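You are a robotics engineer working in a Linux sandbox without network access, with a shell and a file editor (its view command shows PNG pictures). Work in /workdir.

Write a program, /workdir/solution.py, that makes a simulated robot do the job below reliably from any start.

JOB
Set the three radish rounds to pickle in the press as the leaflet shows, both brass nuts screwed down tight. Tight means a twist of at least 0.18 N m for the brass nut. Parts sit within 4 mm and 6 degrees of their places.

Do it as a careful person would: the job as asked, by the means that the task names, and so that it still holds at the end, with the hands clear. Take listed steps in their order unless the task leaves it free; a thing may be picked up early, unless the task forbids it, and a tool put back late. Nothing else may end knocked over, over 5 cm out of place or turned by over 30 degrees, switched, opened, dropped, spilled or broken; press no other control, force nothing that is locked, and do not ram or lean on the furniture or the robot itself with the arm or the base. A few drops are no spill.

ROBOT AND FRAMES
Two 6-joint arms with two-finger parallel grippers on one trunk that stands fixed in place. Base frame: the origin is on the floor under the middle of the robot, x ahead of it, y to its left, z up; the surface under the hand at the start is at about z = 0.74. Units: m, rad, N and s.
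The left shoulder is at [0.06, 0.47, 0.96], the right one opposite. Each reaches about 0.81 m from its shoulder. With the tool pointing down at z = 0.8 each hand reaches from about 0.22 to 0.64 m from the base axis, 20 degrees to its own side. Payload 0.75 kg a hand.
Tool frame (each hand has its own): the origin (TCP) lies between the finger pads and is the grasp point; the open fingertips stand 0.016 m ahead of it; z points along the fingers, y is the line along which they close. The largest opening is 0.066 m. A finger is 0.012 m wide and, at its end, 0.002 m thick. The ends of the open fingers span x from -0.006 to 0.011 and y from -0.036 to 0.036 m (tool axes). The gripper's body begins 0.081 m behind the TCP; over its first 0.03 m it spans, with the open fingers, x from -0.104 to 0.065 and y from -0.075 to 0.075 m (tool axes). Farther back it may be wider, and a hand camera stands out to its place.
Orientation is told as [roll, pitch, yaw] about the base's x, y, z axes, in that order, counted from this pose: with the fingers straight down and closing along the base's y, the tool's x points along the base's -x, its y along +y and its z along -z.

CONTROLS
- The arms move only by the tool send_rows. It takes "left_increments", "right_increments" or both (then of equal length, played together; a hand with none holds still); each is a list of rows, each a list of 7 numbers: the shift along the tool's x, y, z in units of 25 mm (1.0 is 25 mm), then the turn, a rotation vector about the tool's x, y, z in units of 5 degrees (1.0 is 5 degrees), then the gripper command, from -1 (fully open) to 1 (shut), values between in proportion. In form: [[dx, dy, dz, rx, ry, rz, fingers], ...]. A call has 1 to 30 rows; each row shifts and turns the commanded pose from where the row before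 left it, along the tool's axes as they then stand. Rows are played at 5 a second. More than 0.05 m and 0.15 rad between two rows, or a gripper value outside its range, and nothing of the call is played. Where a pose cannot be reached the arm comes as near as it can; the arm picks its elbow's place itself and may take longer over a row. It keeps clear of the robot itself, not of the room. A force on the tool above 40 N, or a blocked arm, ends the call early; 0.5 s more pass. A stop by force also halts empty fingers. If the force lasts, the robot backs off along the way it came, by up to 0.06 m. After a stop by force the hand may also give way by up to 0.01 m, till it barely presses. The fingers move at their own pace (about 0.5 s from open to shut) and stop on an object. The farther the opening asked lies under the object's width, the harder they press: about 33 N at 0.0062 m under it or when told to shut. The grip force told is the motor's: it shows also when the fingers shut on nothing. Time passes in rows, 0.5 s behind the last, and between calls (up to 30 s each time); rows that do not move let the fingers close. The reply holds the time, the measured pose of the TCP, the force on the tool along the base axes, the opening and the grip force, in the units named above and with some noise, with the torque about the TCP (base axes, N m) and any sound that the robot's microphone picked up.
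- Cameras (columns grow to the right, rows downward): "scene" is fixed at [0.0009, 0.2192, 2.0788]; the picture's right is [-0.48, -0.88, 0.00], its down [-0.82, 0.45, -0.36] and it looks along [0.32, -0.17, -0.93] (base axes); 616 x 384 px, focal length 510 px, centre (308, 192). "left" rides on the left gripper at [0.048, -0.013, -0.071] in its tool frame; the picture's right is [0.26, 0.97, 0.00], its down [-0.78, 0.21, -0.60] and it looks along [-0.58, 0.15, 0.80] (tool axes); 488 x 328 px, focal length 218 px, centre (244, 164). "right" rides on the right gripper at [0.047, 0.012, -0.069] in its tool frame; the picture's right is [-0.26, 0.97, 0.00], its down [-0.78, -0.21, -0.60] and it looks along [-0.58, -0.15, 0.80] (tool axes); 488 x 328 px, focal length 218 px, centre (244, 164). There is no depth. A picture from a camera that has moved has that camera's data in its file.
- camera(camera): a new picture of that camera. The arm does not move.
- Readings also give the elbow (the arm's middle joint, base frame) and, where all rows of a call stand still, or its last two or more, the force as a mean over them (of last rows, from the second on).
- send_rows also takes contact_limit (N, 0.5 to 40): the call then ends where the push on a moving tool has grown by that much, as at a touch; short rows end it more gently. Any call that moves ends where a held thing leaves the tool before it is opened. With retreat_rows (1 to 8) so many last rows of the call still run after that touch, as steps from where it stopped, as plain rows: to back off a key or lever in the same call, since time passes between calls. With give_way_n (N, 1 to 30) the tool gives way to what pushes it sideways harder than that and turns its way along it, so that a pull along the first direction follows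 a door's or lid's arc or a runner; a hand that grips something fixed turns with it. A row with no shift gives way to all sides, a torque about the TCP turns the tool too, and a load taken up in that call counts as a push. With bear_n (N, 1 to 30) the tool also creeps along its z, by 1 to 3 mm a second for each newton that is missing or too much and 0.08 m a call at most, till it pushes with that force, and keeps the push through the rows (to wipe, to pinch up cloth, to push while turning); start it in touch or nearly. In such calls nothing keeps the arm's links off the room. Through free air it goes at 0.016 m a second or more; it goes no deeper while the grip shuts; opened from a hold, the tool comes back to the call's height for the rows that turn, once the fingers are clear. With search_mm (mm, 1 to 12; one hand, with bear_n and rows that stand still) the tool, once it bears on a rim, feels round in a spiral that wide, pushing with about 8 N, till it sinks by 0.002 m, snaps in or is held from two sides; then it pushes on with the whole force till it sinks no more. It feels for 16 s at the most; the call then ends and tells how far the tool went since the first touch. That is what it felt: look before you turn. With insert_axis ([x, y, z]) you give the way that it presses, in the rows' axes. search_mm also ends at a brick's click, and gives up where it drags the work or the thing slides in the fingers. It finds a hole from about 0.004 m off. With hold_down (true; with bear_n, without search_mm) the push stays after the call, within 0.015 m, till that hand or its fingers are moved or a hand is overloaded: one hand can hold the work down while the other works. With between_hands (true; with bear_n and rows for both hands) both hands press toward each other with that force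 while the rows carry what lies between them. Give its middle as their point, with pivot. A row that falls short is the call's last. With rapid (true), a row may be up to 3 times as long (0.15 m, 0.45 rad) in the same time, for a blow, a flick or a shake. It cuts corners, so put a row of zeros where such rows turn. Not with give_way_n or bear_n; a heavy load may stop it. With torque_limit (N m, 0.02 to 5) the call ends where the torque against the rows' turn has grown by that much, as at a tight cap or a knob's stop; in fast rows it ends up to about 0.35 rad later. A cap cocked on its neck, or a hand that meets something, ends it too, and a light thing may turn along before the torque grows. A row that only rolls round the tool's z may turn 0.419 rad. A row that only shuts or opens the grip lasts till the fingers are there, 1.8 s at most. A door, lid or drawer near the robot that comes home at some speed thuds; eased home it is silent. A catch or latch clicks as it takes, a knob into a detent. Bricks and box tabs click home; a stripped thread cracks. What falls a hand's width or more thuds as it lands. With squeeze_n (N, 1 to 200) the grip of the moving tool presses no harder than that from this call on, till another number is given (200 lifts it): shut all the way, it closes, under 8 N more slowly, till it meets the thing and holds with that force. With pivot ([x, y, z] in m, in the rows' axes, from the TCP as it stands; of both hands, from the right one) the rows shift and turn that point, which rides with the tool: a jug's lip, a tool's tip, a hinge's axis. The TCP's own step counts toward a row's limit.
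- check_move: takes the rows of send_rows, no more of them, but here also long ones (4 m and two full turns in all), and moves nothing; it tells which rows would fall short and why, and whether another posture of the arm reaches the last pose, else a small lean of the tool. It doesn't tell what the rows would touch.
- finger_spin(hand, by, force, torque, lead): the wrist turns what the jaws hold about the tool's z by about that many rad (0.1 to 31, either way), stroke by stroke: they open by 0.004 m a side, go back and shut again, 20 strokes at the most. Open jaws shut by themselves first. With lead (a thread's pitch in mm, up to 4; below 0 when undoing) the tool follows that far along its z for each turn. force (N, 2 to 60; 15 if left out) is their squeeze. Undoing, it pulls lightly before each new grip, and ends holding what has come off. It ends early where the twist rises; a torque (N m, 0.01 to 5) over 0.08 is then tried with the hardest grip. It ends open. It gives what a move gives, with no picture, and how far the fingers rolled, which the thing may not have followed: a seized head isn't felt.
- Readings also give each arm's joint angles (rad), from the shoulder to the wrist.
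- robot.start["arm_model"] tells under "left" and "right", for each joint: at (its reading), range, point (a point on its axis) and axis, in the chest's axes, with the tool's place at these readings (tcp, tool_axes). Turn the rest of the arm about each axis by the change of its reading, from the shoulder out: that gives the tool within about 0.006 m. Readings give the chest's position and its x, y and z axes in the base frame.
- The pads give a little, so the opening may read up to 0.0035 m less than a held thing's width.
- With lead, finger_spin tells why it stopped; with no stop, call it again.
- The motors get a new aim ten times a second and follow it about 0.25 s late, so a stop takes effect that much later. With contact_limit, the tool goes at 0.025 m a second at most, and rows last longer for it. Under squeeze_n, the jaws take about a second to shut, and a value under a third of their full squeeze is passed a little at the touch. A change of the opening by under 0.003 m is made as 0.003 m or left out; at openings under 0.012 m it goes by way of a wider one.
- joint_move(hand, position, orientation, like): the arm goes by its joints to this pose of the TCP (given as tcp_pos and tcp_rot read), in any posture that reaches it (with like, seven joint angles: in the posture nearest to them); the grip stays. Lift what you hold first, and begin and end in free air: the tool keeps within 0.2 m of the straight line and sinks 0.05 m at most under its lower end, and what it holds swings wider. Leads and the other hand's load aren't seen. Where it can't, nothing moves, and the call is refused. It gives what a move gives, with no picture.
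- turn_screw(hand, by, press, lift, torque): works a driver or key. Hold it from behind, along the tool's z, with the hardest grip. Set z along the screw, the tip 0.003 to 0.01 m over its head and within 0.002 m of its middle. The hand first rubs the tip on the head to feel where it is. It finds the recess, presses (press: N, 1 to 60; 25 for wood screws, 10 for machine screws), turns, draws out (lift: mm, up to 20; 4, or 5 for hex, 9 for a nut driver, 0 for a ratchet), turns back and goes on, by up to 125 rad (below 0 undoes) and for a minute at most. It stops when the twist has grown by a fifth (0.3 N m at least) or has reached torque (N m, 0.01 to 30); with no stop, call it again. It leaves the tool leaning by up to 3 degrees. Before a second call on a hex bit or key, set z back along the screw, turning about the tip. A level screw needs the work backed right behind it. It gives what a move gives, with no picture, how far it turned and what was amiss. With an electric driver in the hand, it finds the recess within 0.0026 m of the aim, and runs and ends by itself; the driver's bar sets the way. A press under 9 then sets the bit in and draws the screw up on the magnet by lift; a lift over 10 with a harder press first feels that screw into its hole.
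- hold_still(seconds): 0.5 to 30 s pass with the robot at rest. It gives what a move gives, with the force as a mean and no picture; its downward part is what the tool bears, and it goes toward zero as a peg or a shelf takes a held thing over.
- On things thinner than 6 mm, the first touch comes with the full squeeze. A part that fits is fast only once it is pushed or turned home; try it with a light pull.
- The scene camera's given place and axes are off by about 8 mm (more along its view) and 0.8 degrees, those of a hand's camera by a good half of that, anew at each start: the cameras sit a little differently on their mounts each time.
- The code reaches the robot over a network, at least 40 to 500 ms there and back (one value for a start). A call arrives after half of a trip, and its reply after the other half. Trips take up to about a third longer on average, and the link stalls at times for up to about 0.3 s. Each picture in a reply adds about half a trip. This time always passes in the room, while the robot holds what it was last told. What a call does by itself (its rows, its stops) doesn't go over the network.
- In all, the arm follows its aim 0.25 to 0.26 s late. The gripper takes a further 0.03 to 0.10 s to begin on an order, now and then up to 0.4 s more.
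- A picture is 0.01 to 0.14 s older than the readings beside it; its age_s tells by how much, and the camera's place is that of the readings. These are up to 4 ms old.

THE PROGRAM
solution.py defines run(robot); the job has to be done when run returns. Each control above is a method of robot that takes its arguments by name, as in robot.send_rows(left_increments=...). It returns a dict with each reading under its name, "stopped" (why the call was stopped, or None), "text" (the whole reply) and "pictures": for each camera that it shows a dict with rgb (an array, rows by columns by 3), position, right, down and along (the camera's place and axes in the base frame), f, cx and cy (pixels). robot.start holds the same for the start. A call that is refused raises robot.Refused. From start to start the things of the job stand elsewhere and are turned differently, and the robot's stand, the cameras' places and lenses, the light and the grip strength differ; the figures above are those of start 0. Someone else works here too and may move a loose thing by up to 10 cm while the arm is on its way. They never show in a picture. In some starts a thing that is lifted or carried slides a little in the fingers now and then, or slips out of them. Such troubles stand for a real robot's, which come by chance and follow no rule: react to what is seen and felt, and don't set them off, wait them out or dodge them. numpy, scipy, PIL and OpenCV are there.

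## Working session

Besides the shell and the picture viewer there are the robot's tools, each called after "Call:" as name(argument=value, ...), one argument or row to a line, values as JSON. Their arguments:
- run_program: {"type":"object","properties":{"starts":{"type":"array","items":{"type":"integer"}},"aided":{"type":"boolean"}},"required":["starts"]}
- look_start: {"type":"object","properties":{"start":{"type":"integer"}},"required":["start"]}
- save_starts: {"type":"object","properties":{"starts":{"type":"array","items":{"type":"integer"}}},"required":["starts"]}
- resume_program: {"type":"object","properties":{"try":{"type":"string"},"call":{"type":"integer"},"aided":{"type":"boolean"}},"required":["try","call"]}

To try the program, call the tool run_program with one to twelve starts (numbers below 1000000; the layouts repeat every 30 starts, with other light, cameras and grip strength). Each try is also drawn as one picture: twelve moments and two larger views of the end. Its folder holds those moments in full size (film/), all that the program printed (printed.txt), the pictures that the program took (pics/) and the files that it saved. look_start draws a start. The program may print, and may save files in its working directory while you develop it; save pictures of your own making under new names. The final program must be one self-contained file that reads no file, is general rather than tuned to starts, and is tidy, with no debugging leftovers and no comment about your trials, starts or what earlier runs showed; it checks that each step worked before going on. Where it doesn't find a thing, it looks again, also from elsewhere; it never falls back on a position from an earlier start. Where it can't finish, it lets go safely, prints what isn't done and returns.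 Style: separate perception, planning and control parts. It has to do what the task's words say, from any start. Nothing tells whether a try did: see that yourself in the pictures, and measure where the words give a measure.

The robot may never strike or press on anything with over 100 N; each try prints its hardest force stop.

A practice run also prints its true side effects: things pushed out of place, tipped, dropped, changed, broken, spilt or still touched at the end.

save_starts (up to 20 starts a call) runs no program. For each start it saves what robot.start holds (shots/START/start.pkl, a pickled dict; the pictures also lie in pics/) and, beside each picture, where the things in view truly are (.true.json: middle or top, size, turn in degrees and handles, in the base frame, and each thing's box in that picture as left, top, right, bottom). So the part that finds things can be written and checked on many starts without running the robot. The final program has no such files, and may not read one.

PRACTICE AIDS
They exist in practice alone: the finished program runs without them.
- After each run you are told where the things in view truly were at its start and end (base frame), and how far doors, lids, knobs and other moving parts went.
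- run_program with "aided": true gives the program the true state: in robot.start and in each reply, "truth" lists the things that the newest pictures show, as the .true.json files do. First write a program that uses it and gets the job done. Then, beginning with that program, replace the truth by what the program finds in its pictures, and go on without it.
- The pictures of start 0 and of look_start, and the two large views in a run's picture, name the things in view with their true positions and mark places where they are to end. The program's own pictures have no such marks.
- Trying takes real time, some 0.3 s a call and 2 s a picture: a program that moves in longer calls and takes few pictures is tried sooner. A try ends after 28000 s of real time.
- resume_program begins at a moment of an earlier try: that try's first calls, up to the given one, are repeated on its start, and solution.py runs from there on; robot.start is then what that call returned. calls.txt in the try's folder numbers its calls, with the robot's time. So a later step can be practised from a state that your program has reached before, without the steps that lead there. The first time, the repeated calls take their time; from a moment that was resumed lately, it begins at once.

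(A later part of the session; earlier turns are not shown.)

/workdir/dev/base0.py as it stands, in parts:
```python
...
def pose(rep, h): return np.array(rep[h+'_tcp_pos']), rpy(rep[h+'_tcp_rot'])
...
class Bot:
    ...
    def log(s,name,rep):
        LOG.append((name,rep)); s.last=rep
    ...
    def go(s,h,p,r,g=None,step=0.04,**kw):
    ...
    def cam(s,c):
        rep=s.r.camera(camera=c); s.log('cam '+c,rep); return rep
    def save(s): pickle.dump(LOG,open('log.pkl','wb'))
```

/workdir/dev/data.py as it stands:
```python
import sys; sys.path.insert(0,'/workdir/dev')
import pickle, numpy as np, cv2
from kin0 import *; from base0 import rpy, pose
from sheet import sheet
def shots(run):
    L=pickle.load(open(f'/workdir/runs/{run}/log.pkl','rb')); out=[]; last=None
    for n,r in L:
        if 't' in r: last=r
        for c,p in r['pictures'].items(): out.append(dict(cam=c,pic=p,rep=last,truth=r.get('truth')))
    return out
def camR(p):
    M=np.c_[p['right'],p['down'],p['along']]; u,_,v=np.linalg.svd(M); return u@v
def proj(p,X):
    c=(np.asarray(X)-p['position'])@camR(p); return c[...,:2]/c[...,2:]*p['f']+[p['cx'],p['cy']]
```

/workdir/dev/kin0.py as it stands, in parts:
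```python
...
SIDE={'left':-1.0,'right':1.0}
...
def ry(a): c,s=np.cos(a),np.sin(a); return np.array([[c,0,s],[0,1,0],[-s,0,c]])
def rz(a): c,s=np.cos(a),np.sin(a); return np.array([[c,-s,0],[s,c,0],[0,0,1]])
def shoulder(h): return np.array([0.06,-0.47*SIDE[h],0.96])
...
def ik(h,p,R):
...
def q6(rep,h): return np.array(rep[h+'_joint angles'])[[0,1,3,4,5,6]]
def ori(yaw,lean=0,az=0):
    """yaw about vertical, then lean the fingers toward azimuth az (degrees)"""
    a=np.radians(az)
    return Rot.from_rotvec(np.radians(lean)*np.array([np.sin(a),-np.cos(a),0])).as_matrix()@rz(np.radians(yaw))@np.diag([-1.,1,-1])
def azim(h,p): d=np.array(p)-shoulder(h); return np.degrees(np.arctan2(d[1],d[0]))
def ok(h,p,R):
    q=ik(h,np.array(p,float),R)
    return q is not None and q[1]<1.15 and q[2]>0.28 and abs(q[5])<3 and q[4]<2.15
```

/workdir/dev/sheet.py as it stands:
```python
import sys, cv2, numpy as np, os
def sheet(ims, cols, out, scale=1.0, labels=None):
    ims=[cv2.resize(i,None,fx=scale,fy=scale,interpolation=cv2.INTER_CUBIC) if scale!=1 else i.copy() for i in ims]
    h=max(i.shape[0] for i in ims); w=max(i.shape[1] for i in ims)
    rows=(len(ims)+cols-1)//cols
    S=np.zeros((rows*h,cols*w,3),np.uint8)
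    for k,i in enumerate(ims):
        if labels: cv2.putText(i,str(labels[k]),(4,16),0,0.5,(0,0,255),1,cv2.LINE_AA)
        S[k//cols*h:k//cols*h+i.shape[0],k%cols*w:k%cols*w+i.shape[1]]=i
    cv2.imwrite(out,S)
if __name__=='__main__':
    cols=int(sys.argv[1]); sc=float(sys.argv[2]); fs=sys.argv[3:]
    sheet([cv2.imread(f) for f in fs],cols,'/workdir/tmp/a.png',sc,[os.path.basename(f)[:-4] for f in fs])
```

View /workdir/tmp/a.png

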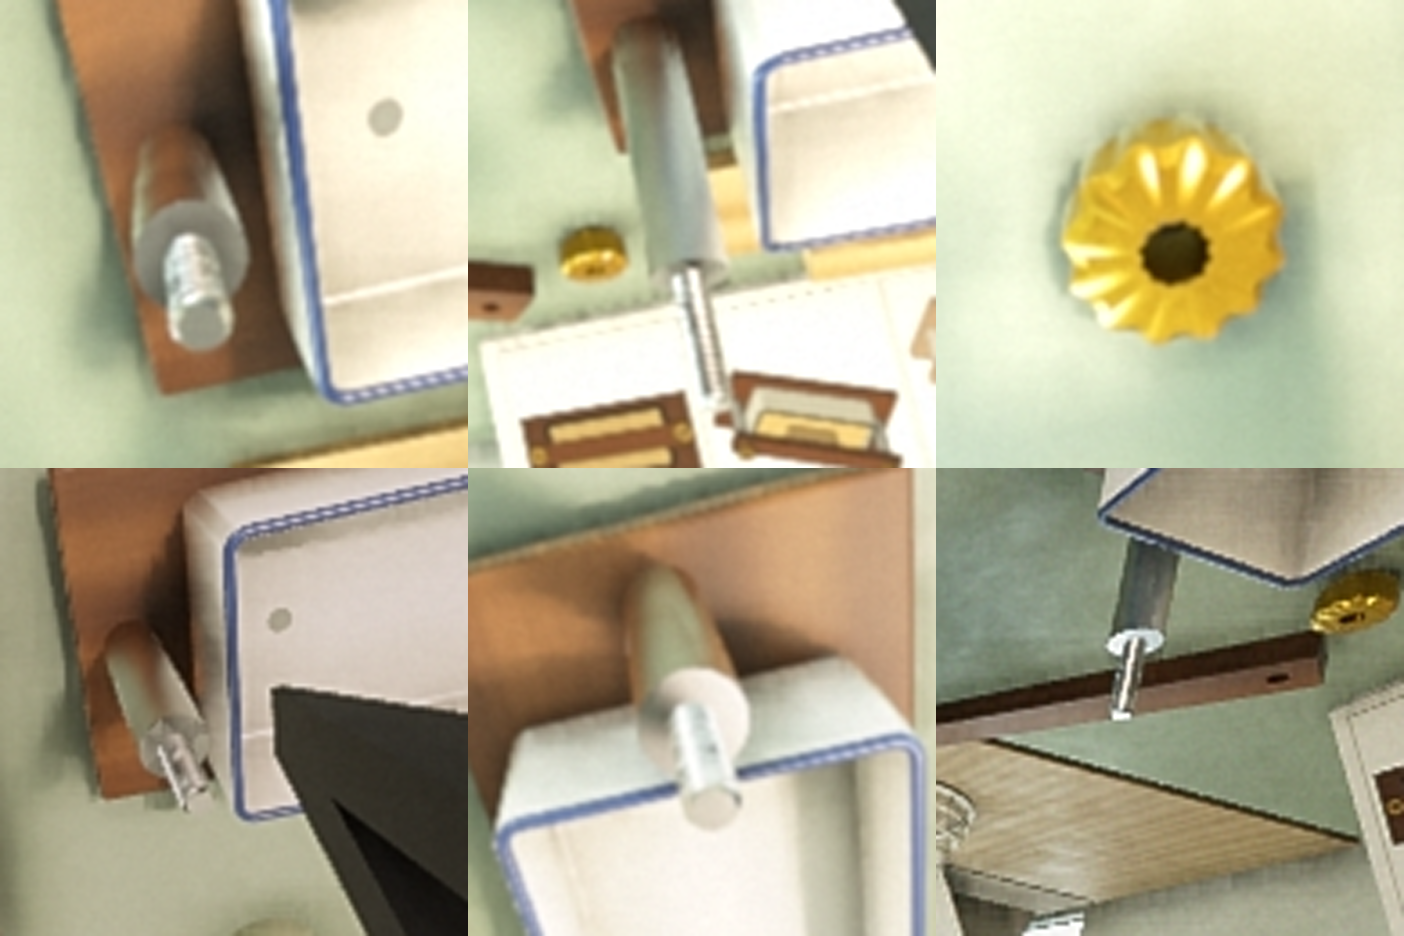

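```bash
cd /workdir && cat > dev/fit0.py <<'EOF'
from data import *
from scipy.ndimage import map_coordinates
from scipy.optimize import least_squares
def feats(rgb):
    f=rgb.astype(np.float32)+8
    L=np.log(f)
    blue=L[...,2]-0.5*(L[...,0]+L[...,1])
    red=L[...,0]-L[...,1]
    g=cv2.GaussianBlur(f,(0,0),1.0); mx=g.max(2); mn=g.min(2)
    dark=((mx<105)&(mx-mn<24)).astype(np.uint8)
    dark=cv2.morphologyEx(dark,cv2.MORPH_OPEN,np.ones((5,5),np.uint8))
    n,lab=cv2.connectedComponents(dark); keep=np.unique(lab[-3:]); m=np.isin(lab,keep[keep>0])
    return dict(f=f,blue=blue,red=red,mask=cv2.dilate(m.astype(np.uint8),np.ones((7,7),np.uint8)))
def samp(im,uv):
    uv=uv.astype(np.float32)
    return cv2.remap(im,uv[...,0],uv[...,1],cv2.INTER_LINEAR,borderMode=cv2.BORDER_REPLICATE)
OFF=0.5
def pj(R,p,X):
    c=(X-p)@R; return c[:,:2]/np.maximum(c[:,2:],1e-3)*218+[244-OFF,164-OFF]
def rect(a,b,z,n=40,m=0.008):
    P=[];T=[];N=[]
    for (sx,sy,l,w,k) in ((0,1,a,b,n),(0,-1,a,b,n),(1,0,b,a,n//2),(-1,0,b,a,n//2)):
        t=np.linspace(-1,1,k)*(l-m); nn=np.array([sx,sy,0.]); tt=np.array([-sy,sx,0.])
        P.append(nn*w+t[:,None]*tt+[0,0,z]); T.append(np.tile(tt,(k,1))); N.append(np.tile(nn,(k,1)))
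    return map(np.vstack,(P,T,N))
def tubpts(sh,c):
    P,T,N=rect(sh[0],sh[1],sh[2]); K=np.zeros(len(P),int)
    P2,T2,N2=rect(0.125,0.058,sh[3],m=0.004)
    front=((c-P2)*N2).sum(1)>0
    P2[front,2]=0
    return np.r_[P,P2],np.r_[T,T2],np.r_[N,N2],np.r_[K,np.where(front,2,1)]
def hidden(P,c,lo,hi):
    d=c-P
    with np.errstate(all='ignore'):
        a=(lo-P)/d;b=(hi-P)/d
    t0=np.minimum(a,b).max(1);t1=np.maximum(a,b).min(1)
    return (t1>np.maximum(t0,1e-3))
def measure(F,R,p,sh,rng):
    P,T,N,K=tubpts(sh,p)
    uv=pj(R,p,P); t=pj(R,p,P+1e-3*T)-uv; t/=np.linalg.norm(t,axis=1)[:,None]; n=np.c_[-t[:,1],t[:,0]]
    out=pj(R,p,P+1e-3*(N+np.where(K==1,1,np.where(K==2,-1,0))[:,None]*[0,0,1.]))-uv; n*=np.sign((n*out).sum(1))[:,None]
    vis=(((P-p)@R)[:,2]>0.02)&(uv[:,0]>4)&(uv[:,0]<484)&(uv[:,1]>4)&(uv[:,1]<324)
    vis&=~((K>0)&hidden(P,p,np.array([-sh[0]-.004,-sh[1]-.004,0]),np.array([sh[0]+.004,sh[1]+.004,sh[2]+.003])))
    for s in (-1,1): vis&=~hidden(P,p,np.array([s*.107-.011,-.011,0]),np.array([s*.107+.011,.011,.12]))
    s=np.arange(-rng-6,rng+6.01,0.5)
    G=uv[:,None]+s[None,:,None]*n[:,None]
    def prof(im): return sum(samp(im,G+k*t[:,None]) for k in (-2,0,2))/3
    bl=prof(F['blue']); rd=prof(F['red']); f=prof(F['f'])
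    def sm(a,sg): return cv2.GaussianBlur(a,(0,1) if 0 else (int(sg*6)|1,1),sg)
    ridge=sm(bl,2.5)-sm(bl,7)
    gr=-np.gradient(sm(rd,2),axis=1)*2
    sc=np.where((K==0)[:,None],ridge,gr)
    sc[samp(F['mask'],G)>0]=0
    sc[:,:12]=0; sc[:,-12:]=0
    i=np.argmax(sc,1).clip(1,len(s)-2); r=np.arange(len(i))
    a,b,c=sc[r,i-1],sc[r,i],sc[r,i+1]
    d=s[i]+0.5*0.5*(a-c)/np.minimum(a-2*b+c,-1e-9)
    good=vis&(b>np.where(K==0,0.04,0.035))&(a>0)&(c>0)
    return np.where(good)[0],(uv+d[:,None]*n)[good],n[good],K[good]
def upd(R,p,x,piv): dR=Rot.from_rotvec(x[3:6]).as_matrix(); return dR@R,p+x[:3]
def fitcam(F,R,p,sh):
    x=np.zeros(6)
    for rng in (24,16,10,6,3,2,2):
        R1,p1=upd(R,p,x,0); idx,q,n,K=measure(F,R1,p1,sh,rng); P=tubpts(sh,p1)[0][idx]
        res=lambda x:np.r_[((pj(*upd(R,p,x,0),P)-q)*n).sum(1)/max(0.3,rng/6),x[:3]/0.02,x[3:]/0.1]
        o=least_squares(res,x,loss='cauchy',x_scale=[.01]*3+[.05]*3); x=o.x
    return upd(R,p,x,0),(idx,q,n,K),np.sqrt(np.diag(np.linalg.inv(o.jac.T@o.jac)))
def draw(rgb,R,p,sh,m=None,z=1):
    im=cv2.resize(rgb[:,:,::-1],None,fx=z,fy=z,interpolation=cv2.INTER_CUBIC)
    for u in pj(R,p,tubpts(sh,p)[0]): cv2.circle(im,tuple(np.round((u+.5)*z-.5).clip(-1e4,1e4).astype(int)),0 if z==1 else 1,(0,0,255),-1)
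    if m is not None:
        for u in m[1]: cv2.circle(im,tuple(np.round((u+.5)*z-.5).astype(int)),0 if z==1 else 1,(0,255,0),-1)
    return im
EOF
cat > dev/t1.py <<'EOF'
from fit0 import *
S=[s for s in shots('005_start11') if s['cam']=='right'][10:-1]
Rt=rz(np.radians(-91)); pt=np.array([0.505,0.002,0.74])
sh=np.array([0.087,0.043,0.066,0.012])
fits=[]
for it in range(2):
  fits=[]
  for k,s in enumerate(S):
    if k in (19,20,21,22,23): continue
    F=feats(s['pic']['rgb']); R=Rt.T@camR(s['pic']); p=Rt.T@(s['pic']['position']-pt)
    (R1,p1),m,sd=fitcam(F,R,p,sh)
    fits.append((k,s,R,p,R1,p1,m,sd))
  good=[f for f in fits if len(f[6][0])>70]
  def res(x):
    r=[]
    for j,f in enumerate(good):
        R,p=upd(f[4],f[5],x[4+6*j:10+6*j],0); idx,q,n,K=f[6]
        r.append(((pj(R,p,tubpts(x[:4],f[5])[0][idx])-q)*n).sum(1)/0.3)
    return np.concatenate(r+[x[4:]/0.05])
  o=least_squares(res,np.r_[sh,np.zeros(6*len(good))],loss='cauchy',x_scale=0.01); sh=o.x[:4]; print(sh*1e3,np.median(abs(o.fun))*.3)
ims=[]
for k,s,R,p,R1,p1,m,sd in fits:
    print(k,len(m[0]),'dp',np.round(Rt@(p1-p)*1e3,1),'dr',np.round(np.degrees(Rt@Rot.from_matrix(R1@R.T).as_rotvec()),2),'cam dr',np.round(np.degrees(Rot.from_matrix(R.T@R1).as_rotvec()),2),'sd',np.round(sd[:3].max()*1e3,1))
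    ims.append(draw(s['pic']['rgb'],R1,p1,sh,m))
sheet(ims[:18:2],3,'/workdir/tmp/a.png')
EOF
cd dev; time python3 t1.py
```

```text
[87.07304712 42.77158402 65.61105903 13.76744711] 0.09207362840408063
[87.05908538 42.72826369 65.53262621 14.00143026] 0.09369618402684014
0 144 dp [ 3.9 -7.4 -2.4] dr [1.51 1.65 0.78] cam dr [ 1.97  1.3  -0.03] sd 0.5
1 92 dp [  2.5 -11.4  -3. ] dr [2.81 1.12 0.53] cam dr [1.8  2.29 0.97] sd 0.4
2 42 dp [ 1.3 -8.4 -7.9] dr [ 1.87 -0.2   0.66] cam dr [0.29 1.89 0.57] sd 5.2
3 112 dp [ 7.5 -6.6 -5.4] dr [2.04 1.1  0.77] cam dr [-0.06  2.32  0.75] sd 0.3
4 138 dp [ 5.9 -2.3 -7. ] dr [2.06 0.45 0.67] cam dr [-1.88  1.18  0.02] sd 0.5
5 96 dp [ 3.4  1.8 -5. ] dr [1.59 0.59 0.62] cam dr [-1.67  0.15 -0.68] sd 0.3
6 120 dp [ 0.3  2.  -7. ] dr [2.28 0.93 0.67] cam dr [-1.49 -1.15 -1.72] sd 0.2
7 125 dp [ 1.6  1.7 -4.5] dr [1.85 0.68 0.37] cam dr [-1.12 -1.52 -0.67] sd 0.4
8 110 dp [ 4.2  2.  -3.5] dr [1.68 0.39 0.39] cam dr [-1.68 -0.53 -0.13] sd 0.3
9 59 dp [ 4.4 -0.2 -2.5] dr [ 1.22 -0.4  -0.07] cam dr [-1.24 -0.31  0.15] sd 1.4
10 81 dp [ 7.8 -9.7 -7.4] dr [2.99 0.57 1.02] cam dr [-0.97  2.53  1.72] sd 0.6
11 76 dp [ 3.8 -8.  -4.1] dr [1.82 0.96 0.27] cam dr [1.38 0.97 1.21] sd 0.7
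12 93 dp [ 0.3 -7.4 -4.3] dr [1.69 0.96 0.56] cam dr [ 2.02 -0.05  0.07] sd 0.5
13 91 dp [-2.6 -4.6 -4.9] dr [1.78 0.79 0.79] cam dr [ 1.6  -0.99 -0.93] sd 0.8
14 132 dp [ 2.3 -8.7 -1.9] dr [1.68 1.72 0.7 ] cam dr [2.11 1.29 0.39] sd 0.6
15 90 dp [  1.6 -10.5  -1.9] dr [1.51 1.53 0.03] cam dr [1.84 0.54 0.95] sd 0.4
16 156 dp [ 7.5 -1.3 -4. ] dr [ 1.59 -0.08 -0.37] cam dr [-1.59 -0.01  0.37] sd 0.4
17 141 dp [ 6.6 -2.3 -4.4] dr [ 1.81 -0.21 -0.3 ] cam dr [-1.72 -0.29  0.59] sd 0.3
18 72 dp [ 8.2 -0.4  0.7] dr [ 0.75 -0.64  0.19] cam dr [-0.93 -0.26 -0.29] sd 1.2
real	0m10.341s
user	0m12.326s
sys	0m0.242s
```

View /workdir/tmp/a.png

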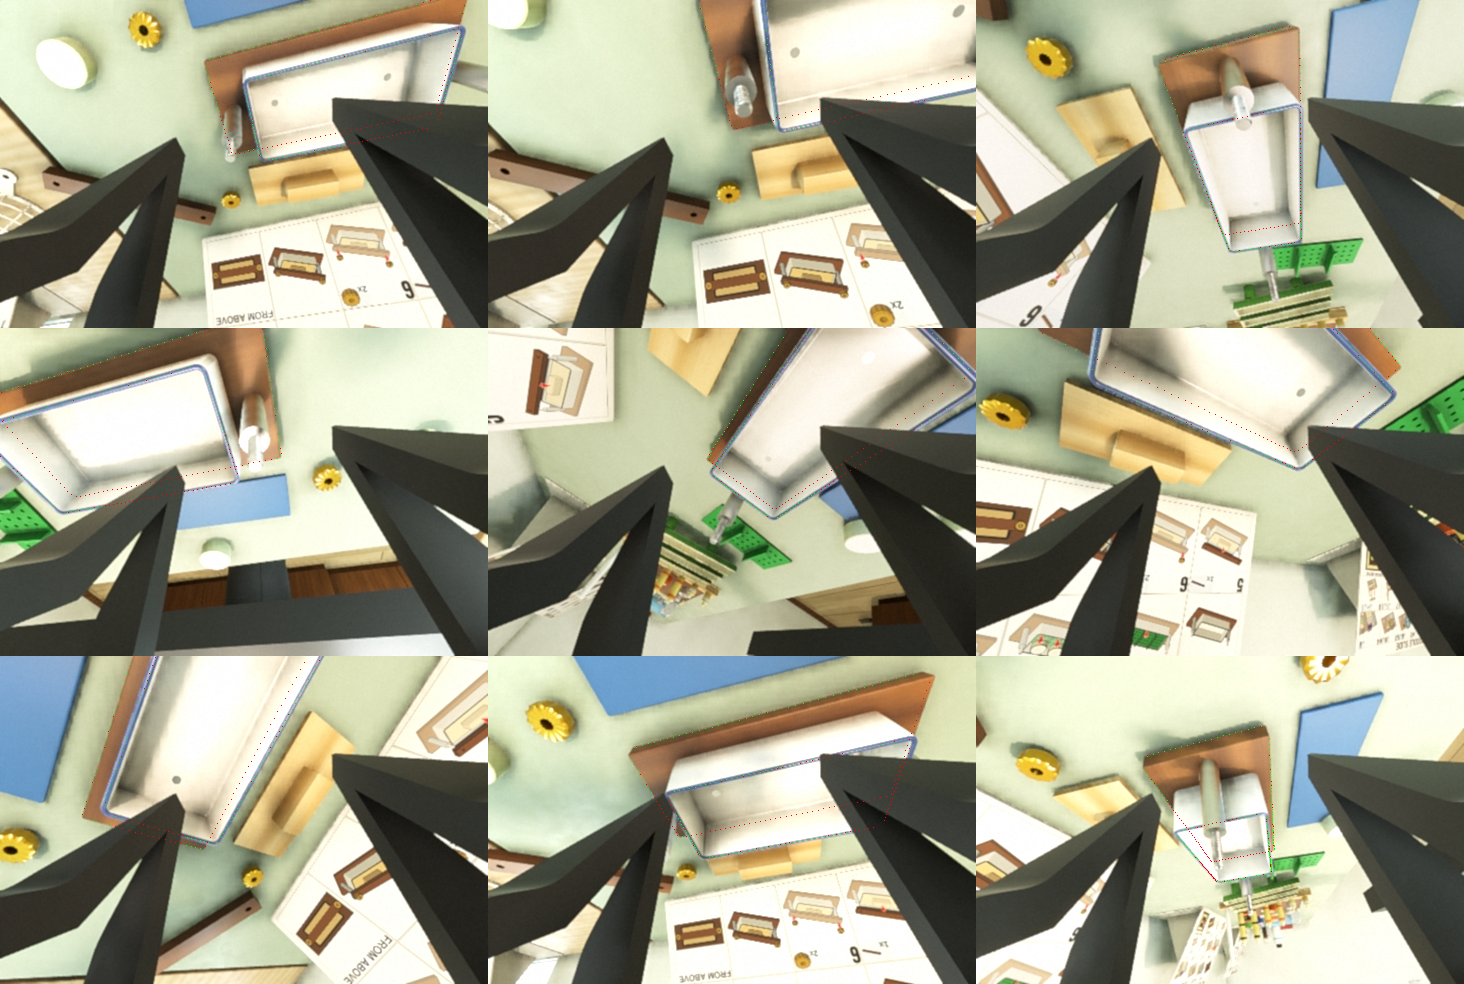

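```bash
cd /workdir && python3 -c "
import sys; sys.path.insert(0,'dev')
from data import *
for s in range(6):
    d=pickle.load(open(f'shots/{s}/start.pkl','rb'))
    for h in ('left','right'):
        p,R=pose(d,h); c=d['pictures'][h]
        print(s,h,np.round(R.T@(c['position']-p)*1e3,1),np.round(np.degrees(Rot.from_matrix(R.T@camR(c)).as_rotvec()),2))
"
cat dev/base0.py dev/kin0.py > solution.py; cat >> solution.py <<'EOF'
def run(robot):
    b=Bot(robot)
    T={t['name']:t for t in robot.start['truth']}
    c=np.array(T['press tub']['centre'])
    rng=np.random.default_rng(int(c[1]*1e4)%1000)
    def pathok(h,p,R):
        p0,Ra=b.cmd[h]; rv=Rot.from_matrix(Ra.T@R).as_rotvec(); ql=None
        for t in np.linspace(0,1,20):
            pp=p0+t*(p-p0); RR=Ra@Rot.from_rotvec(t*rv).as_matrix()
            if not ok(h,pp,RR): return False
            q=ik(h,pp,RR)
            if ql is not None and abs(q-ql).max()>0.5: return False
            ql=q
        return True
    try:
        b.go('left',[0.30,0.40,1.02],ori(0))
        b.go('right',[0.30,-0.40,1.02],ori(0))
        b.cam('scene')
        for h in ('right','left'):
            s=SIDE[h]; n=0; ps=[]
            for it in range(20000):
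                p=np.array([c[0],c[1],0.895])+[rng.uniform(-.15,.08),-s*rng.uniform(-.03,.2),rng.uniform(0,.06)]
                R=ori(s*rng.uniform(-70,190),rng.uniform(0,28),azim(h,p)+rng.uniform(-50,50))
                cp=p+R@[0.048,0.012*s,-0.07]; d=c-[0,0,0.02]-cp; d/=np.linalg.norm(d)
                al=R@[-0.58,-0.15*s,0.8]; dn=R@[-0.78,-0.21*s,-0.6]
                if d@al<0.88 or d@dn>-0.12 or not pathok(h,p,R): continue
                b.go(h,p,R); b.cam(h); n+=1
                if n%4==0:
                    for k in range(3):
                        p2=p+rng.normal(size=3)*[.01,.01,.006]; R2=R@Rot.from_rotvec(rng.normal(size=3)*0.05).as_matrix()
                        if pathok(h,p2,R2): b.go(h,p2,R2); b.cam(h)
                if n==24: break
            b.go(h,[0.36,-0.25*s,0.95],ori(45*s))
            b.go(h,[0.30,-0.40*s,1.02],ori(0))
            for g in (-0.5,0,0.5,1,-1):
                b.go(h,[0.30,-0.40*s,1.02],ori(0),g=g); b.cam(h)
        # is the tub loose?
        a=np.radians(T['press tub']['yaw']); u=np.array([np.cos(a),np.sin(a),0]); u*=np.sign(u[1])
        h='right' if c[1]<0.02 else 'left'; s=SIDE[h]
        post=c-s*0.107*u
        b.go(h,[post[0],post[1],0.90],ori(90*s)); b.cam(h)
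        b.go(h,[post[0],post[1],0.825],ori(90*s)); b.cam(h)
        b.go(h,[post[0],post[1],0.825],ori(90*s),g=1)
        for k in range(1,9):
            b.go(h,[post[0],post[1]-s*0.01*k,0.825],ori(90*s),contact_limit=20)
        b.cam(h)
        b.go(h,b.cmd[h][0],ori(90*s),g=-1)
        b.go(h,b.cmd[h][0]+[0,0,0.1],ori(90*s)); b.cam(h)
    finally:
        b.save()
EOF
```

```text
0 left [ 47.7 -12.6 -71.5] [-31.19 -23.96  72.36]
0 right [ 46.9  12.3 -70. ] [-25.78 -33.38 100.77]
1 left [ 48.5 -13.1 -71.7] [-31.1  -24.1   72.42]
1 right [ 47.8  12.8 -71.9] [-25.7  -33.47 100.79]
2 left [ 47.6 -12.5 -71.3] [-31.21 -23.97  72.35]
2 right [ 48.3  12.6 -71.7] [-25.8  -33.31 100.69]
3 left [ 47.6 -12.7 -71.6] [-31.21 -23.89  72.46]
3 right [ 48.3  12.8 -71.6] [-25.71 -33.39 100.85]
4 left [ 48.5 -13.  -71.3] [-31.17 -23.99  72.39]
4 right [ 47.8  13.  -71.5] [-25.64 -33.44 100.83]
5 left [ 47.5 -13.4 -71.7] [-31.05 -24.05  72.51]
5 right [ 48.4  12.7 -71.8] [-25.66 -33.51 100.83]
```

Call:
run_program(
  starts=[7],
  aided=true,
)

```text
start 7: the program ran to its end; ended at 212 s after 212 calls; force stops 0; side effects: none; picture: runs/006_start7/film.png
truly, at the start (base frame, m): radish round middle [0.344, 0.228, 0.751], turned -60.0 degrees; radish round middle [0.309, 0.087, 0.751], turned 22.0 degrees; radish round middle [0.298, -0.191, 0.751], turned -10.0 degrees; press tub middle [0.484, 0.046, 0.799], turned -92.0 degrees; drain grid middle [0.51, 0.318, 0.751], turned -12.0 degrees; pressing plate middle [0.644, 0.158, 0.76], turned -84.0 degrees; cross bar middle [0.497, -0.12, 0.748], turned 0.0 degrees; brass nut middle [0.612, -0.18, 0.749], turned -70.0 degrees; brass nut middle [0.494, -0.202, 0.749], turned 82.0 degrees;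 small cutting board middle [0.372, 0.07, 0.743], turned -90.0 degrees; noodle chute middle [0.497, 0.448, 0.764], turned 180.0 degrees; noodle chute middle [0.497, 0.518, 0.764], turned 180.0 degrees; thumb nut middle [0.437, -0.43, 0.75], turned -90.0 degrees
truly, at the end (base frame, m): radish round middle [0.344, 0.228, 0.751], turned -60.0 degrees; radish round middle [0.309, 0.087, 0.751], turned 22.0 degrees; radish round middle [0.298, -0.191, 0.751], turned -10.0 degrees; press tub middle [0.466, 0.088, 0.799], turned -94.0 degrees; drain grid middle [0.51, 0.318, 0.751], turned -12.0 degrees; pressing plate middle [0.644, 0.158, 0.76], turned -84.0 degrees; cross bar middle [0.497, -0.12, 0.748], turned 0.0 degrees; brass nut middle [0.612, -0.18, 0.749], turned -70.0 degrees; brass nut middle [0.494, -0.202, 0.749], turned 82.0 degrees; small cutting board middle [0.369, 0.071, 0.743], turned -92.0 degrees; noodle chute middle [0.497, 0.448, 0.764], turned 180.0 degrees; thumb nut middle [0.437, -0.43, 0.75], turned -90.0 degrees; thumb nut middle [0.437, -0.51, 0.75], turned -90.0 degrees; noodle chute middle [0.497, 0.518, 0.764], turned 180.0 degrees; leaflet middle [0.82, 0.102, 0.873], turned -93.0 degrees; noodle chute middle [0.497, 0.588, 0.764], turned 180.0 degrees
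.  ] F [-2.5, 2.7, -1.1] op 0.0661 None []
left t 184.4 cmd [0.3728 0.1474 0.9386] err [-2.  -3.2 -4.5] [ 0.53 -0.09  0.23] F [1.4, -2.7, -0.7] op 0.0661 None []
left t 186.0 cmd [0.36 0.25 0.95] err [-1.1 -3.1 -3.4] [-0.12  0.12  0.08] F [2.4, -1.5, -0.6] op 0.0661 None []
left t 187.8 cmd [0.3  0.4  1.02] err [-0.1 -2.6 -1. ] [-0.92 -0.17 -0.4 ] F [1.8, -0.3, 1.4] op 0.0661 None []
left t 188.7 cmd [0.3  0.4  1.02] err [-1.6 -1.7 -1.3] [-0.69  0.12 -0.17] F [2.1, -0.6, 0.1] op 0.0499 None []
left t 189.9 cmd [0.3  0.4  1.02] err [-1.7 -1.7 -1.2] [-0.69  0.   -0.11] F [2.0, -1.3, 0.9] op 0.0331 None []
left t 191.2 cmd [0.3  0.4  1.02] err [-1.6 -1.6 -1.3] [-0.69 -0.11 -0.12] F [2.1, -1.0, 1.6] op 0.0171 None []
left t 192.5 cmd [0.3  0.4  1.02] err [-1.7 -1.6 -1.2] [-0.69 -0.11 -0.12] F [1.3, -0.2, -0.8] op 0.0 None []
left t 194.0 cmd [0.3  0.4  1.02] err [-1.6 -1.  -1.3] [-0.63 -0.12  0.29] F [1.7, -0.3, 0.6] op 0.0661 None []
left t 197.4 cmd [0.4877 0.1529 0.9   ] err [-0.8  2.5  1. ] [0.11 0.12 0.79] F [-3.9, 3.6, -1.0] op 0.0661 None []
left t 198.7 cmd [0.4877 0.1529 0.825 ] err [2.4 0.4 5.6] [-0.28 -0.29  0.62] F [0.4, -1.0, 0.3] op 0.0661 None []
left t 200.6 cmd [0.4877 0.1529 0.825 ] err [1.5 1.1 2. ] [-0.29 -0.29  0.5 ] F [-0.7, 0.1, 2.4] op 0.0177 None []
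left t 201.6 cmd [0.4877 0.1629 0.825 ] err [ 1.  -8.8  1.9] [-0.92 -0.92 -0.  ] F [8.1, -7.5, 2.3] op 0.0177 None []
left t 202.7 cmd [0.4877 0.1729 0.825 ] err [ -1.6 -16.9   2. ] [-1.21 -0.91 -0.52] F [8.6, -10.1, 1.0] op 0.0177 None []
left t 203.8 cmd [0.4877 0.1829 0.825 ] err [ -5.4 -22.5   1.8] [-1.5  -0.79 -0.98] F [7.6, -11.5, 1.8] op 0.0177 None []
left t 204.8 cmd [0.4877 0.1929 0.825 ] err [ -9.1 -26.3   1.9] [-1.61 -0.61 -1.61] F [5.5, -11.2, 2.8] op 0.0177 None []
left t 205.9 cmd [0.4877 0.2029 0.825 ] err [-11.3 -30.3   1.6] [-1.73 -0.49 -2.01] F [4.6, -11.6, 2.1] op 0.0177 None []
left t 206.9 cmd [0.4877 0.2129 0.825 ] err [-12.9 -33.3   1.4] [-1.72 -0.25 -2.3 ] F [4.5, -12.2, -0.1] op 0.0177 None []
left t 208.0 cmd [0.4877 0.2229 0.825 ] err [-14.2 -35.2   1.4] [-1.84 -0.24 -2.59] F [1.8, -11.6, 3.0] op 0.0177 None []
left t 209.0 cmd [0.4877 0.2329 0.825 ] err [-14.7 -36.2   1.5] [-1.84 -0.19 -2.59] F [3.1, -13.0, 0.2] op 0.018 None []
left t 210.5 cmd [0.4877 0.2329 0.825 ] err [-0.  -0.2 -1.9] [-0.4   0.28  0.67] F [1.2, -0.8, 0.2] op 0.0661 None []
left t 211.8 cmd [0.4877 0.2329 0.925 ] err [ -3.5   0.6 -11.2] [0.11 1.38 0.51] F [0.8, -1.0, -0.4] op 0.0661 None []
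```

```bash
cd /workdir/dev && cat > t2.py <<'EOF'
from fit0 import *
import sys
run=sys.argv[1]
L=pickle.load(open(f'/workdir/runs/{run}/log.pkl','rb'))
tub=[t for t in L[0][1]['truth'] if t['name']=='press tub'][0]
Rt=rz(np.radians(tub['yaw'])); pt=np.array(tub['centre'][:2]+[0.74])
sh=np.array([0.08706,0.04273,0.06553,0.014])
out=[]; hist={'left':[],'right':[]}
for i,(n,r) in enumerate(L):
    if 't' in r:
        last=r
        for h in hist: hist[h].append(q6(r,h))
    if not n.startswith('cam') or 'scene' in n: continue
    if 0.01<last['left_opening']<0.06 and last['left_tcp_pos'][2]<0.9: break
    h=n[4:]; pic=r['pictures'][h]
    if abs(last[h+'_tcp_pos'][1])>0.35: continue
    F=feats(pic['rgb']); R=Rt.T@camR(pic); p=Rt.T@(pic['position']-pt)
    (R1,p1),m,sd=fitcam(F,R,p,sh)
    P=tubpts(sh,p1)[0][m[0]]; e=((pj(R1,p1,P)-m[1])*m[2]).sum(1)
    if len(e)<70 or np.median(abs(e))>0.25: print('bad',h,len(e)); continue
    out.append(dict(h=h,pic={k:v for k,v in pic.items() if k!='rgb'},rep={k:v for k,v in last.items() if k not in('pictures','truth')},hist=np.array(hist[h][-4:]),R=Rt@R1,p=Rt@p1+pt,P=P@Rt.T+pt,q=m[1],n=m[2],sd=sd))
pickle.dump((out,pt),open(f'/workdir/tmp/cal_{run}.pkl','wb'))
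for o in out[::3]:
    print(o['h'],np.round((o['p']-o['pic']['position'])*1e3,1),np.round(np.degrees(Rot.from_matrix(o['R']@camR(o['pic']).T).as_rotvec()),2),round(o['sd'][:3].max()*1e3,1))
EOF
python3 t2.py 006_start7
cat > t3.py <<'EOF'
from fit0 import *
import sys
np.set_printoptions(suppress=True,linewidth=200,precision=2)
O,pt=pickle.load(open(f'/workdir/tmp/cal_{sys.argv[1]}.pkl','rb'))
def frames(h,q):
    s=SIDE[h]; A=[];P=[]
    p=shoulder(h); A.append(np.array([0,0,s]));P.append(p)
    R=rz(s*q[0]); A.append(R[:,1]);P.append(p)
    R=R@ry(q[1]); p=p+R@[.06,0,.3]; A.append(R[:,1]);P.append(p)
    R=R@ry(q[2]); p=p+R@[0,0,.3]; A.append(s*R[:,2]);P.append(p)
    R=R@rz(s*q[3]); A.append(R[:,1]);P.append(p)
    R=R@ry(q[4]); A.append(s*R[:,2]);P.append(p)
    R=R@rz(s*q[5])
    return np.array(A),np.array(P),R
for h in ('right','left'):
    D=[o for o in O if o['h']==h and o['sd'][:3].max()<0.0008]
    def design(o,terms):
        q=q6(o['rep'],h); A,P,R=frames(h,q); c=o['pic']['position']
        J=np.r_[np.cross(A,c-P).T,A.T]
        cols=[]
        cols.append(J) # offsets
        cols.append(np.block([[R,np.zeros((3,3))],[np.zeros((3,3)),R]]))
        cols.append(np.array([[1,0,0,0,0,0],[0,1,0,0,0,0],[0,0,1,0,0,0],[*np.cross([0,0,1],c-pt),0,0,1]]).T)
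        g=np.array([0,0,-1.]); tip=P[5]+R[:,2]*0.08
        tau=np.array([A[j]@np.cross(tip-P[j],g) for j in range(6)])
        if 'sag' in terms: cols.append((J*tau)[:,1:5])
        if 'lash' in terms:
            H=o['hist']; d=H[-1]-H[-2]; cols.append(J*np.clip(d/0.01,-1,1))
        if 'gain' in terms: cols.append(J*q)
        if 'sin' in terms: cols.append(J*np.sin(q)); cols.append(J*np.cos(q))
        if 'wrench' in terms:
            w=np.r_[o['rep'][h+'_ft_force'],o['rep'][h+'_moment']]; t=np.array(o['rep'][h+'_tcp_pos']); cols.append(J*(np.r_[np.cross(A,t-P).T,A.T].T@w))
        return np.hstack(cols)
    Y=np.array([np.r_[o['p']-o['pic']['position'],Rot.from_matrix(o['R']@camR(o['pic']).T).as_rotvec()] for o in D])
    W=np.array([1,1,1,.15,.15,.15])
    for terms in ([],['sag'],['lash'],['gain'],['sin'],['wrench'],['lash','sag'],['lash','sag','gain'],['lash','sag','sin']):
        X=np.array([design(o,terms) for o in D]); n=X.shape[2]
        lam=np.r_[[1/.03]*6,[1/.005]*3,[1/.01]*3,[1/.001]*3,1/.01,[1/.03]*(n-16)]*0.001
        x=np.linalg.lstsq(np.r_[(X*W[:,None]).reshape(-1,n),np.diag(lam)],np.r_[(Y*W).ravel(),np.zeros(n)],rcond=None)[0]
        E=Y-X@x
        print(h,len(D),terms,'res mm',E[:,:3].std(0)*1e3,'deg',np.degrees(E[:,3:].std(0)))
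        if terms in ([],['lash','sag'],['lash','sag','gain']): print('    off',np.degrees(x[:6]),'mount',x[6:9]*1e3,np.degrees(x[9:12]),'tub',x[12:15]*1e3,np.degrees(x[15]),'rest',np.degrees(x[16:]))
EOF
python3 t3.py 006_start7
```

```text
right [13.4 -8.4  4.3] [-1.45  2.77  0.64] 0.5
right [ 13.3 -10.4   3.6] [-0.37  2.97  1.9 ] 0.5
right [ 13.7 -10.1   4.5] [-0.38  3.06  1.83] 0.5
right [ 4.2 -2.3 -1. ] [0.18 2.58 1.81] 0.4
right [11.2 -5.   3.1] [-0.51  2.99  1.43] 0.5
right [  8.6 -16.4   3.4] [-0.88  2.73  1.51] 0.9
right [ 6.  -3.4  0.2] [-0.82  1.8   1.25] 0.4
right [13.7 -9.8  5.1] [-1.02  2.86  1.87] 0.4
right [13.2 -9.8  1.6] [-0.41  2.7   1.64] 0.3
right [13.4 -9.8  2.1] [-0.52  2.84  1.53] 0.3
right [11.9 -6.9  1.4] [-0.38  2.58  1.79] 0.4
right [12.4 -8.1  1.9] [-0.77  2.54  1.31] 0.3
right [ 9.2 -4.1  1.4] [-0.33  2.    1.45] 0.6
right [11.9 -6.9  3.4] [-0.6   2.57  1.69] 0.3
left [16.1  0.2 12.6] [-3.89  5.36  8.73] 0.8
left [-5.1 19.9 -8.9] [-6.46  4.06  8.21] 0.9
left [-2.9 19.4 -8.8] [-6.23  4.78  8.13] 3.5
left [-6.5  5.   1.8] [-5.28  3.9   8.71] 0.5
left [ 5.4 -5.2  5. ] [-4.3   3.99  7.56] 0.6
left [-8.2 15.6 -5.4] [-5.8   3.89  7.23] 0.6
left [11.1  1.   7.7] [-4.69  3.96  8.12] 0.4
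left [ 2.  -3.8  2.9] [-4.99  3.35  8.16] 0.5
left [13.6  8.7  6.7] [-4.43  4.53  7.1 ] 0.8
left [14.2  8.5  6.9] [-4.36  4.54  6.97] 0.5
left [14.1  5.6  8.5] [-5.22  5.35  8.56] 0.9
left [-7.3 -3.5  8.3] [-3.66  5.28  8.9 ] 0.6
left [ 2.8 -3.5  6. ] [-4.57  4.24  7.18] 0.7
left [ 0.8 -3.1  4.1] [-5.34  4.37  8.31] 0.6
left [-5.6  0.8 -1.2] [-4.86  3.16  7.65] 0.4
right 39 [] res mm [1.95 3.07 2.34] deg [0.99 0.54 0.28]
    off [-0.96  0.4  -0.46  1.58  2.34 -0.21] mount [-3.19 -3.89 -1.49] [0.09 0.37 0.06] tub [ 0.76 -0.09  1.41] 2.3674251774946002 rest []
right 39 ['sag'] res mm [1.98 3.03 2.24] deg [0.98 0.56 0.28]
right 39 ['lash'] res mm [1.67 3.01 2.32] deg [1.01 0.53 0.3 ]
right 39 ['gain'] res mm [1.46 3.   2.16] deg [0.96 0.56 0.35]
right 39 ['sin'] res mm [1.3  3.14 1.85] deg [0.88 0.48 0.35]
right 39 ['wrench'] res mm [1.9  3.05 2.34] deg [0.98 0.54 0.27]
right 39 ['lash', 'sag'] res mm [1.69 2.97 2.24] deg [1.   0.55 0.3 ]
    off [-0.96 -0.82  0.35  1.52  2.41 -0.19] mount [-3.17 -3.78 -1.33] [0.05 0.35 0.04] tub [1.12 0.35 0.33] 2.3535170623321595 rest [ 1.89 -2.25 -1.14 -0.32 -0.11 -0.02 -0.04 -0.17 -0.   -0.19]
right 39 ['lash', 'sag', 'gain'] res mm [1.35 2.93 1.95] deg [0.97 0.53 0.33]
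    off [ 0.4   2.49  0.3   1.51  2.06 -0.24] mount [-3.02 -3.75 -3.07] [0.04 0.34 0.03] tub [ 1.57  0.97 -0.05] 2.340002761871188 rest [-6.56 -0.22 -0.16 -0.08 -0.04 -0.05 -0.05 -0.17 -0.01 -0.18 -1.66  1.87 -0.28  0.32  0.09 -0.01]
right 39 ['lash', 'sag', 'sin'] res mm [1.2  3.06 1.79] deg [0.91 0.47 0.34]
left 33 [] res mm [0.81 1.65 1.59] deg [0.38 0.36 0.19]
    off [-2.02  0.58 -0.37  5.73 -0.32  4.32] mount [-6.4  -1.5  -4.16] [ 0.01 -0.01 -0.42] tub [-3.51  3.6   1.69] 0.0017797865014499807 rest []
left 33 ['sag'] res mm [0.87 1.61 1.39] deg [0.4  0.4  0.19]
left 33 ['lash'] res mm [0.81 1.65 1.58] deg [0.38 0.35 0.19]
left 33 ['gain'] res mm [0.92 1.52 1.38] deg [0.4  0.4  0.22]
left 33 ['sin'] res mm [0.93 1.5  1.35] deg [0.41 0.41 0.22]
left 33 ['wrench'] res mm [0.81 1.66 1.52] deg [0.38 0.37 0.19]
left 33 ['lash', 'sag'] res mm [0.88 1.6  1.35] deg [0.4  0.4  0.19]
    off [-2.03 -0.97 -0.1   5.75 -0.27  4.26] mount [-6.29 -1.48 -3.54] [ 0.04  0.03 -0.42] tub [-2.74  2.81  0.63] 0.04191688911293996 rest [ 2.36 -0.01 -0.54  0.04 -0.   -0.05 -0.02  0.    0.04 -0.03]
left 33 ['lash', 'sag', 'gain'] res mm [0.91 1.5  1.34] deg [0.41 0.4  0.22]
    off [-2.43 -0.53 -0.1   5.74  0.61  4.29] mount [-6.42 -1.45 -2.21] [ 0.03  0.05 -0.42] tub [-2.48  2.58  0.34] 0.024479944033870327 rest [ 0.36  0.32 -0.14 -0.39 -0.01 -0.06 -0.03 -0.01  0.07 -0.    0.52  0.63 -0.04  0.15 -0.61 -0.06]
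left 33 ['lash', 'sag', 'sin'] res mm [0.91 1.48 1.33] deg [0.42 0.41 0.22]
```

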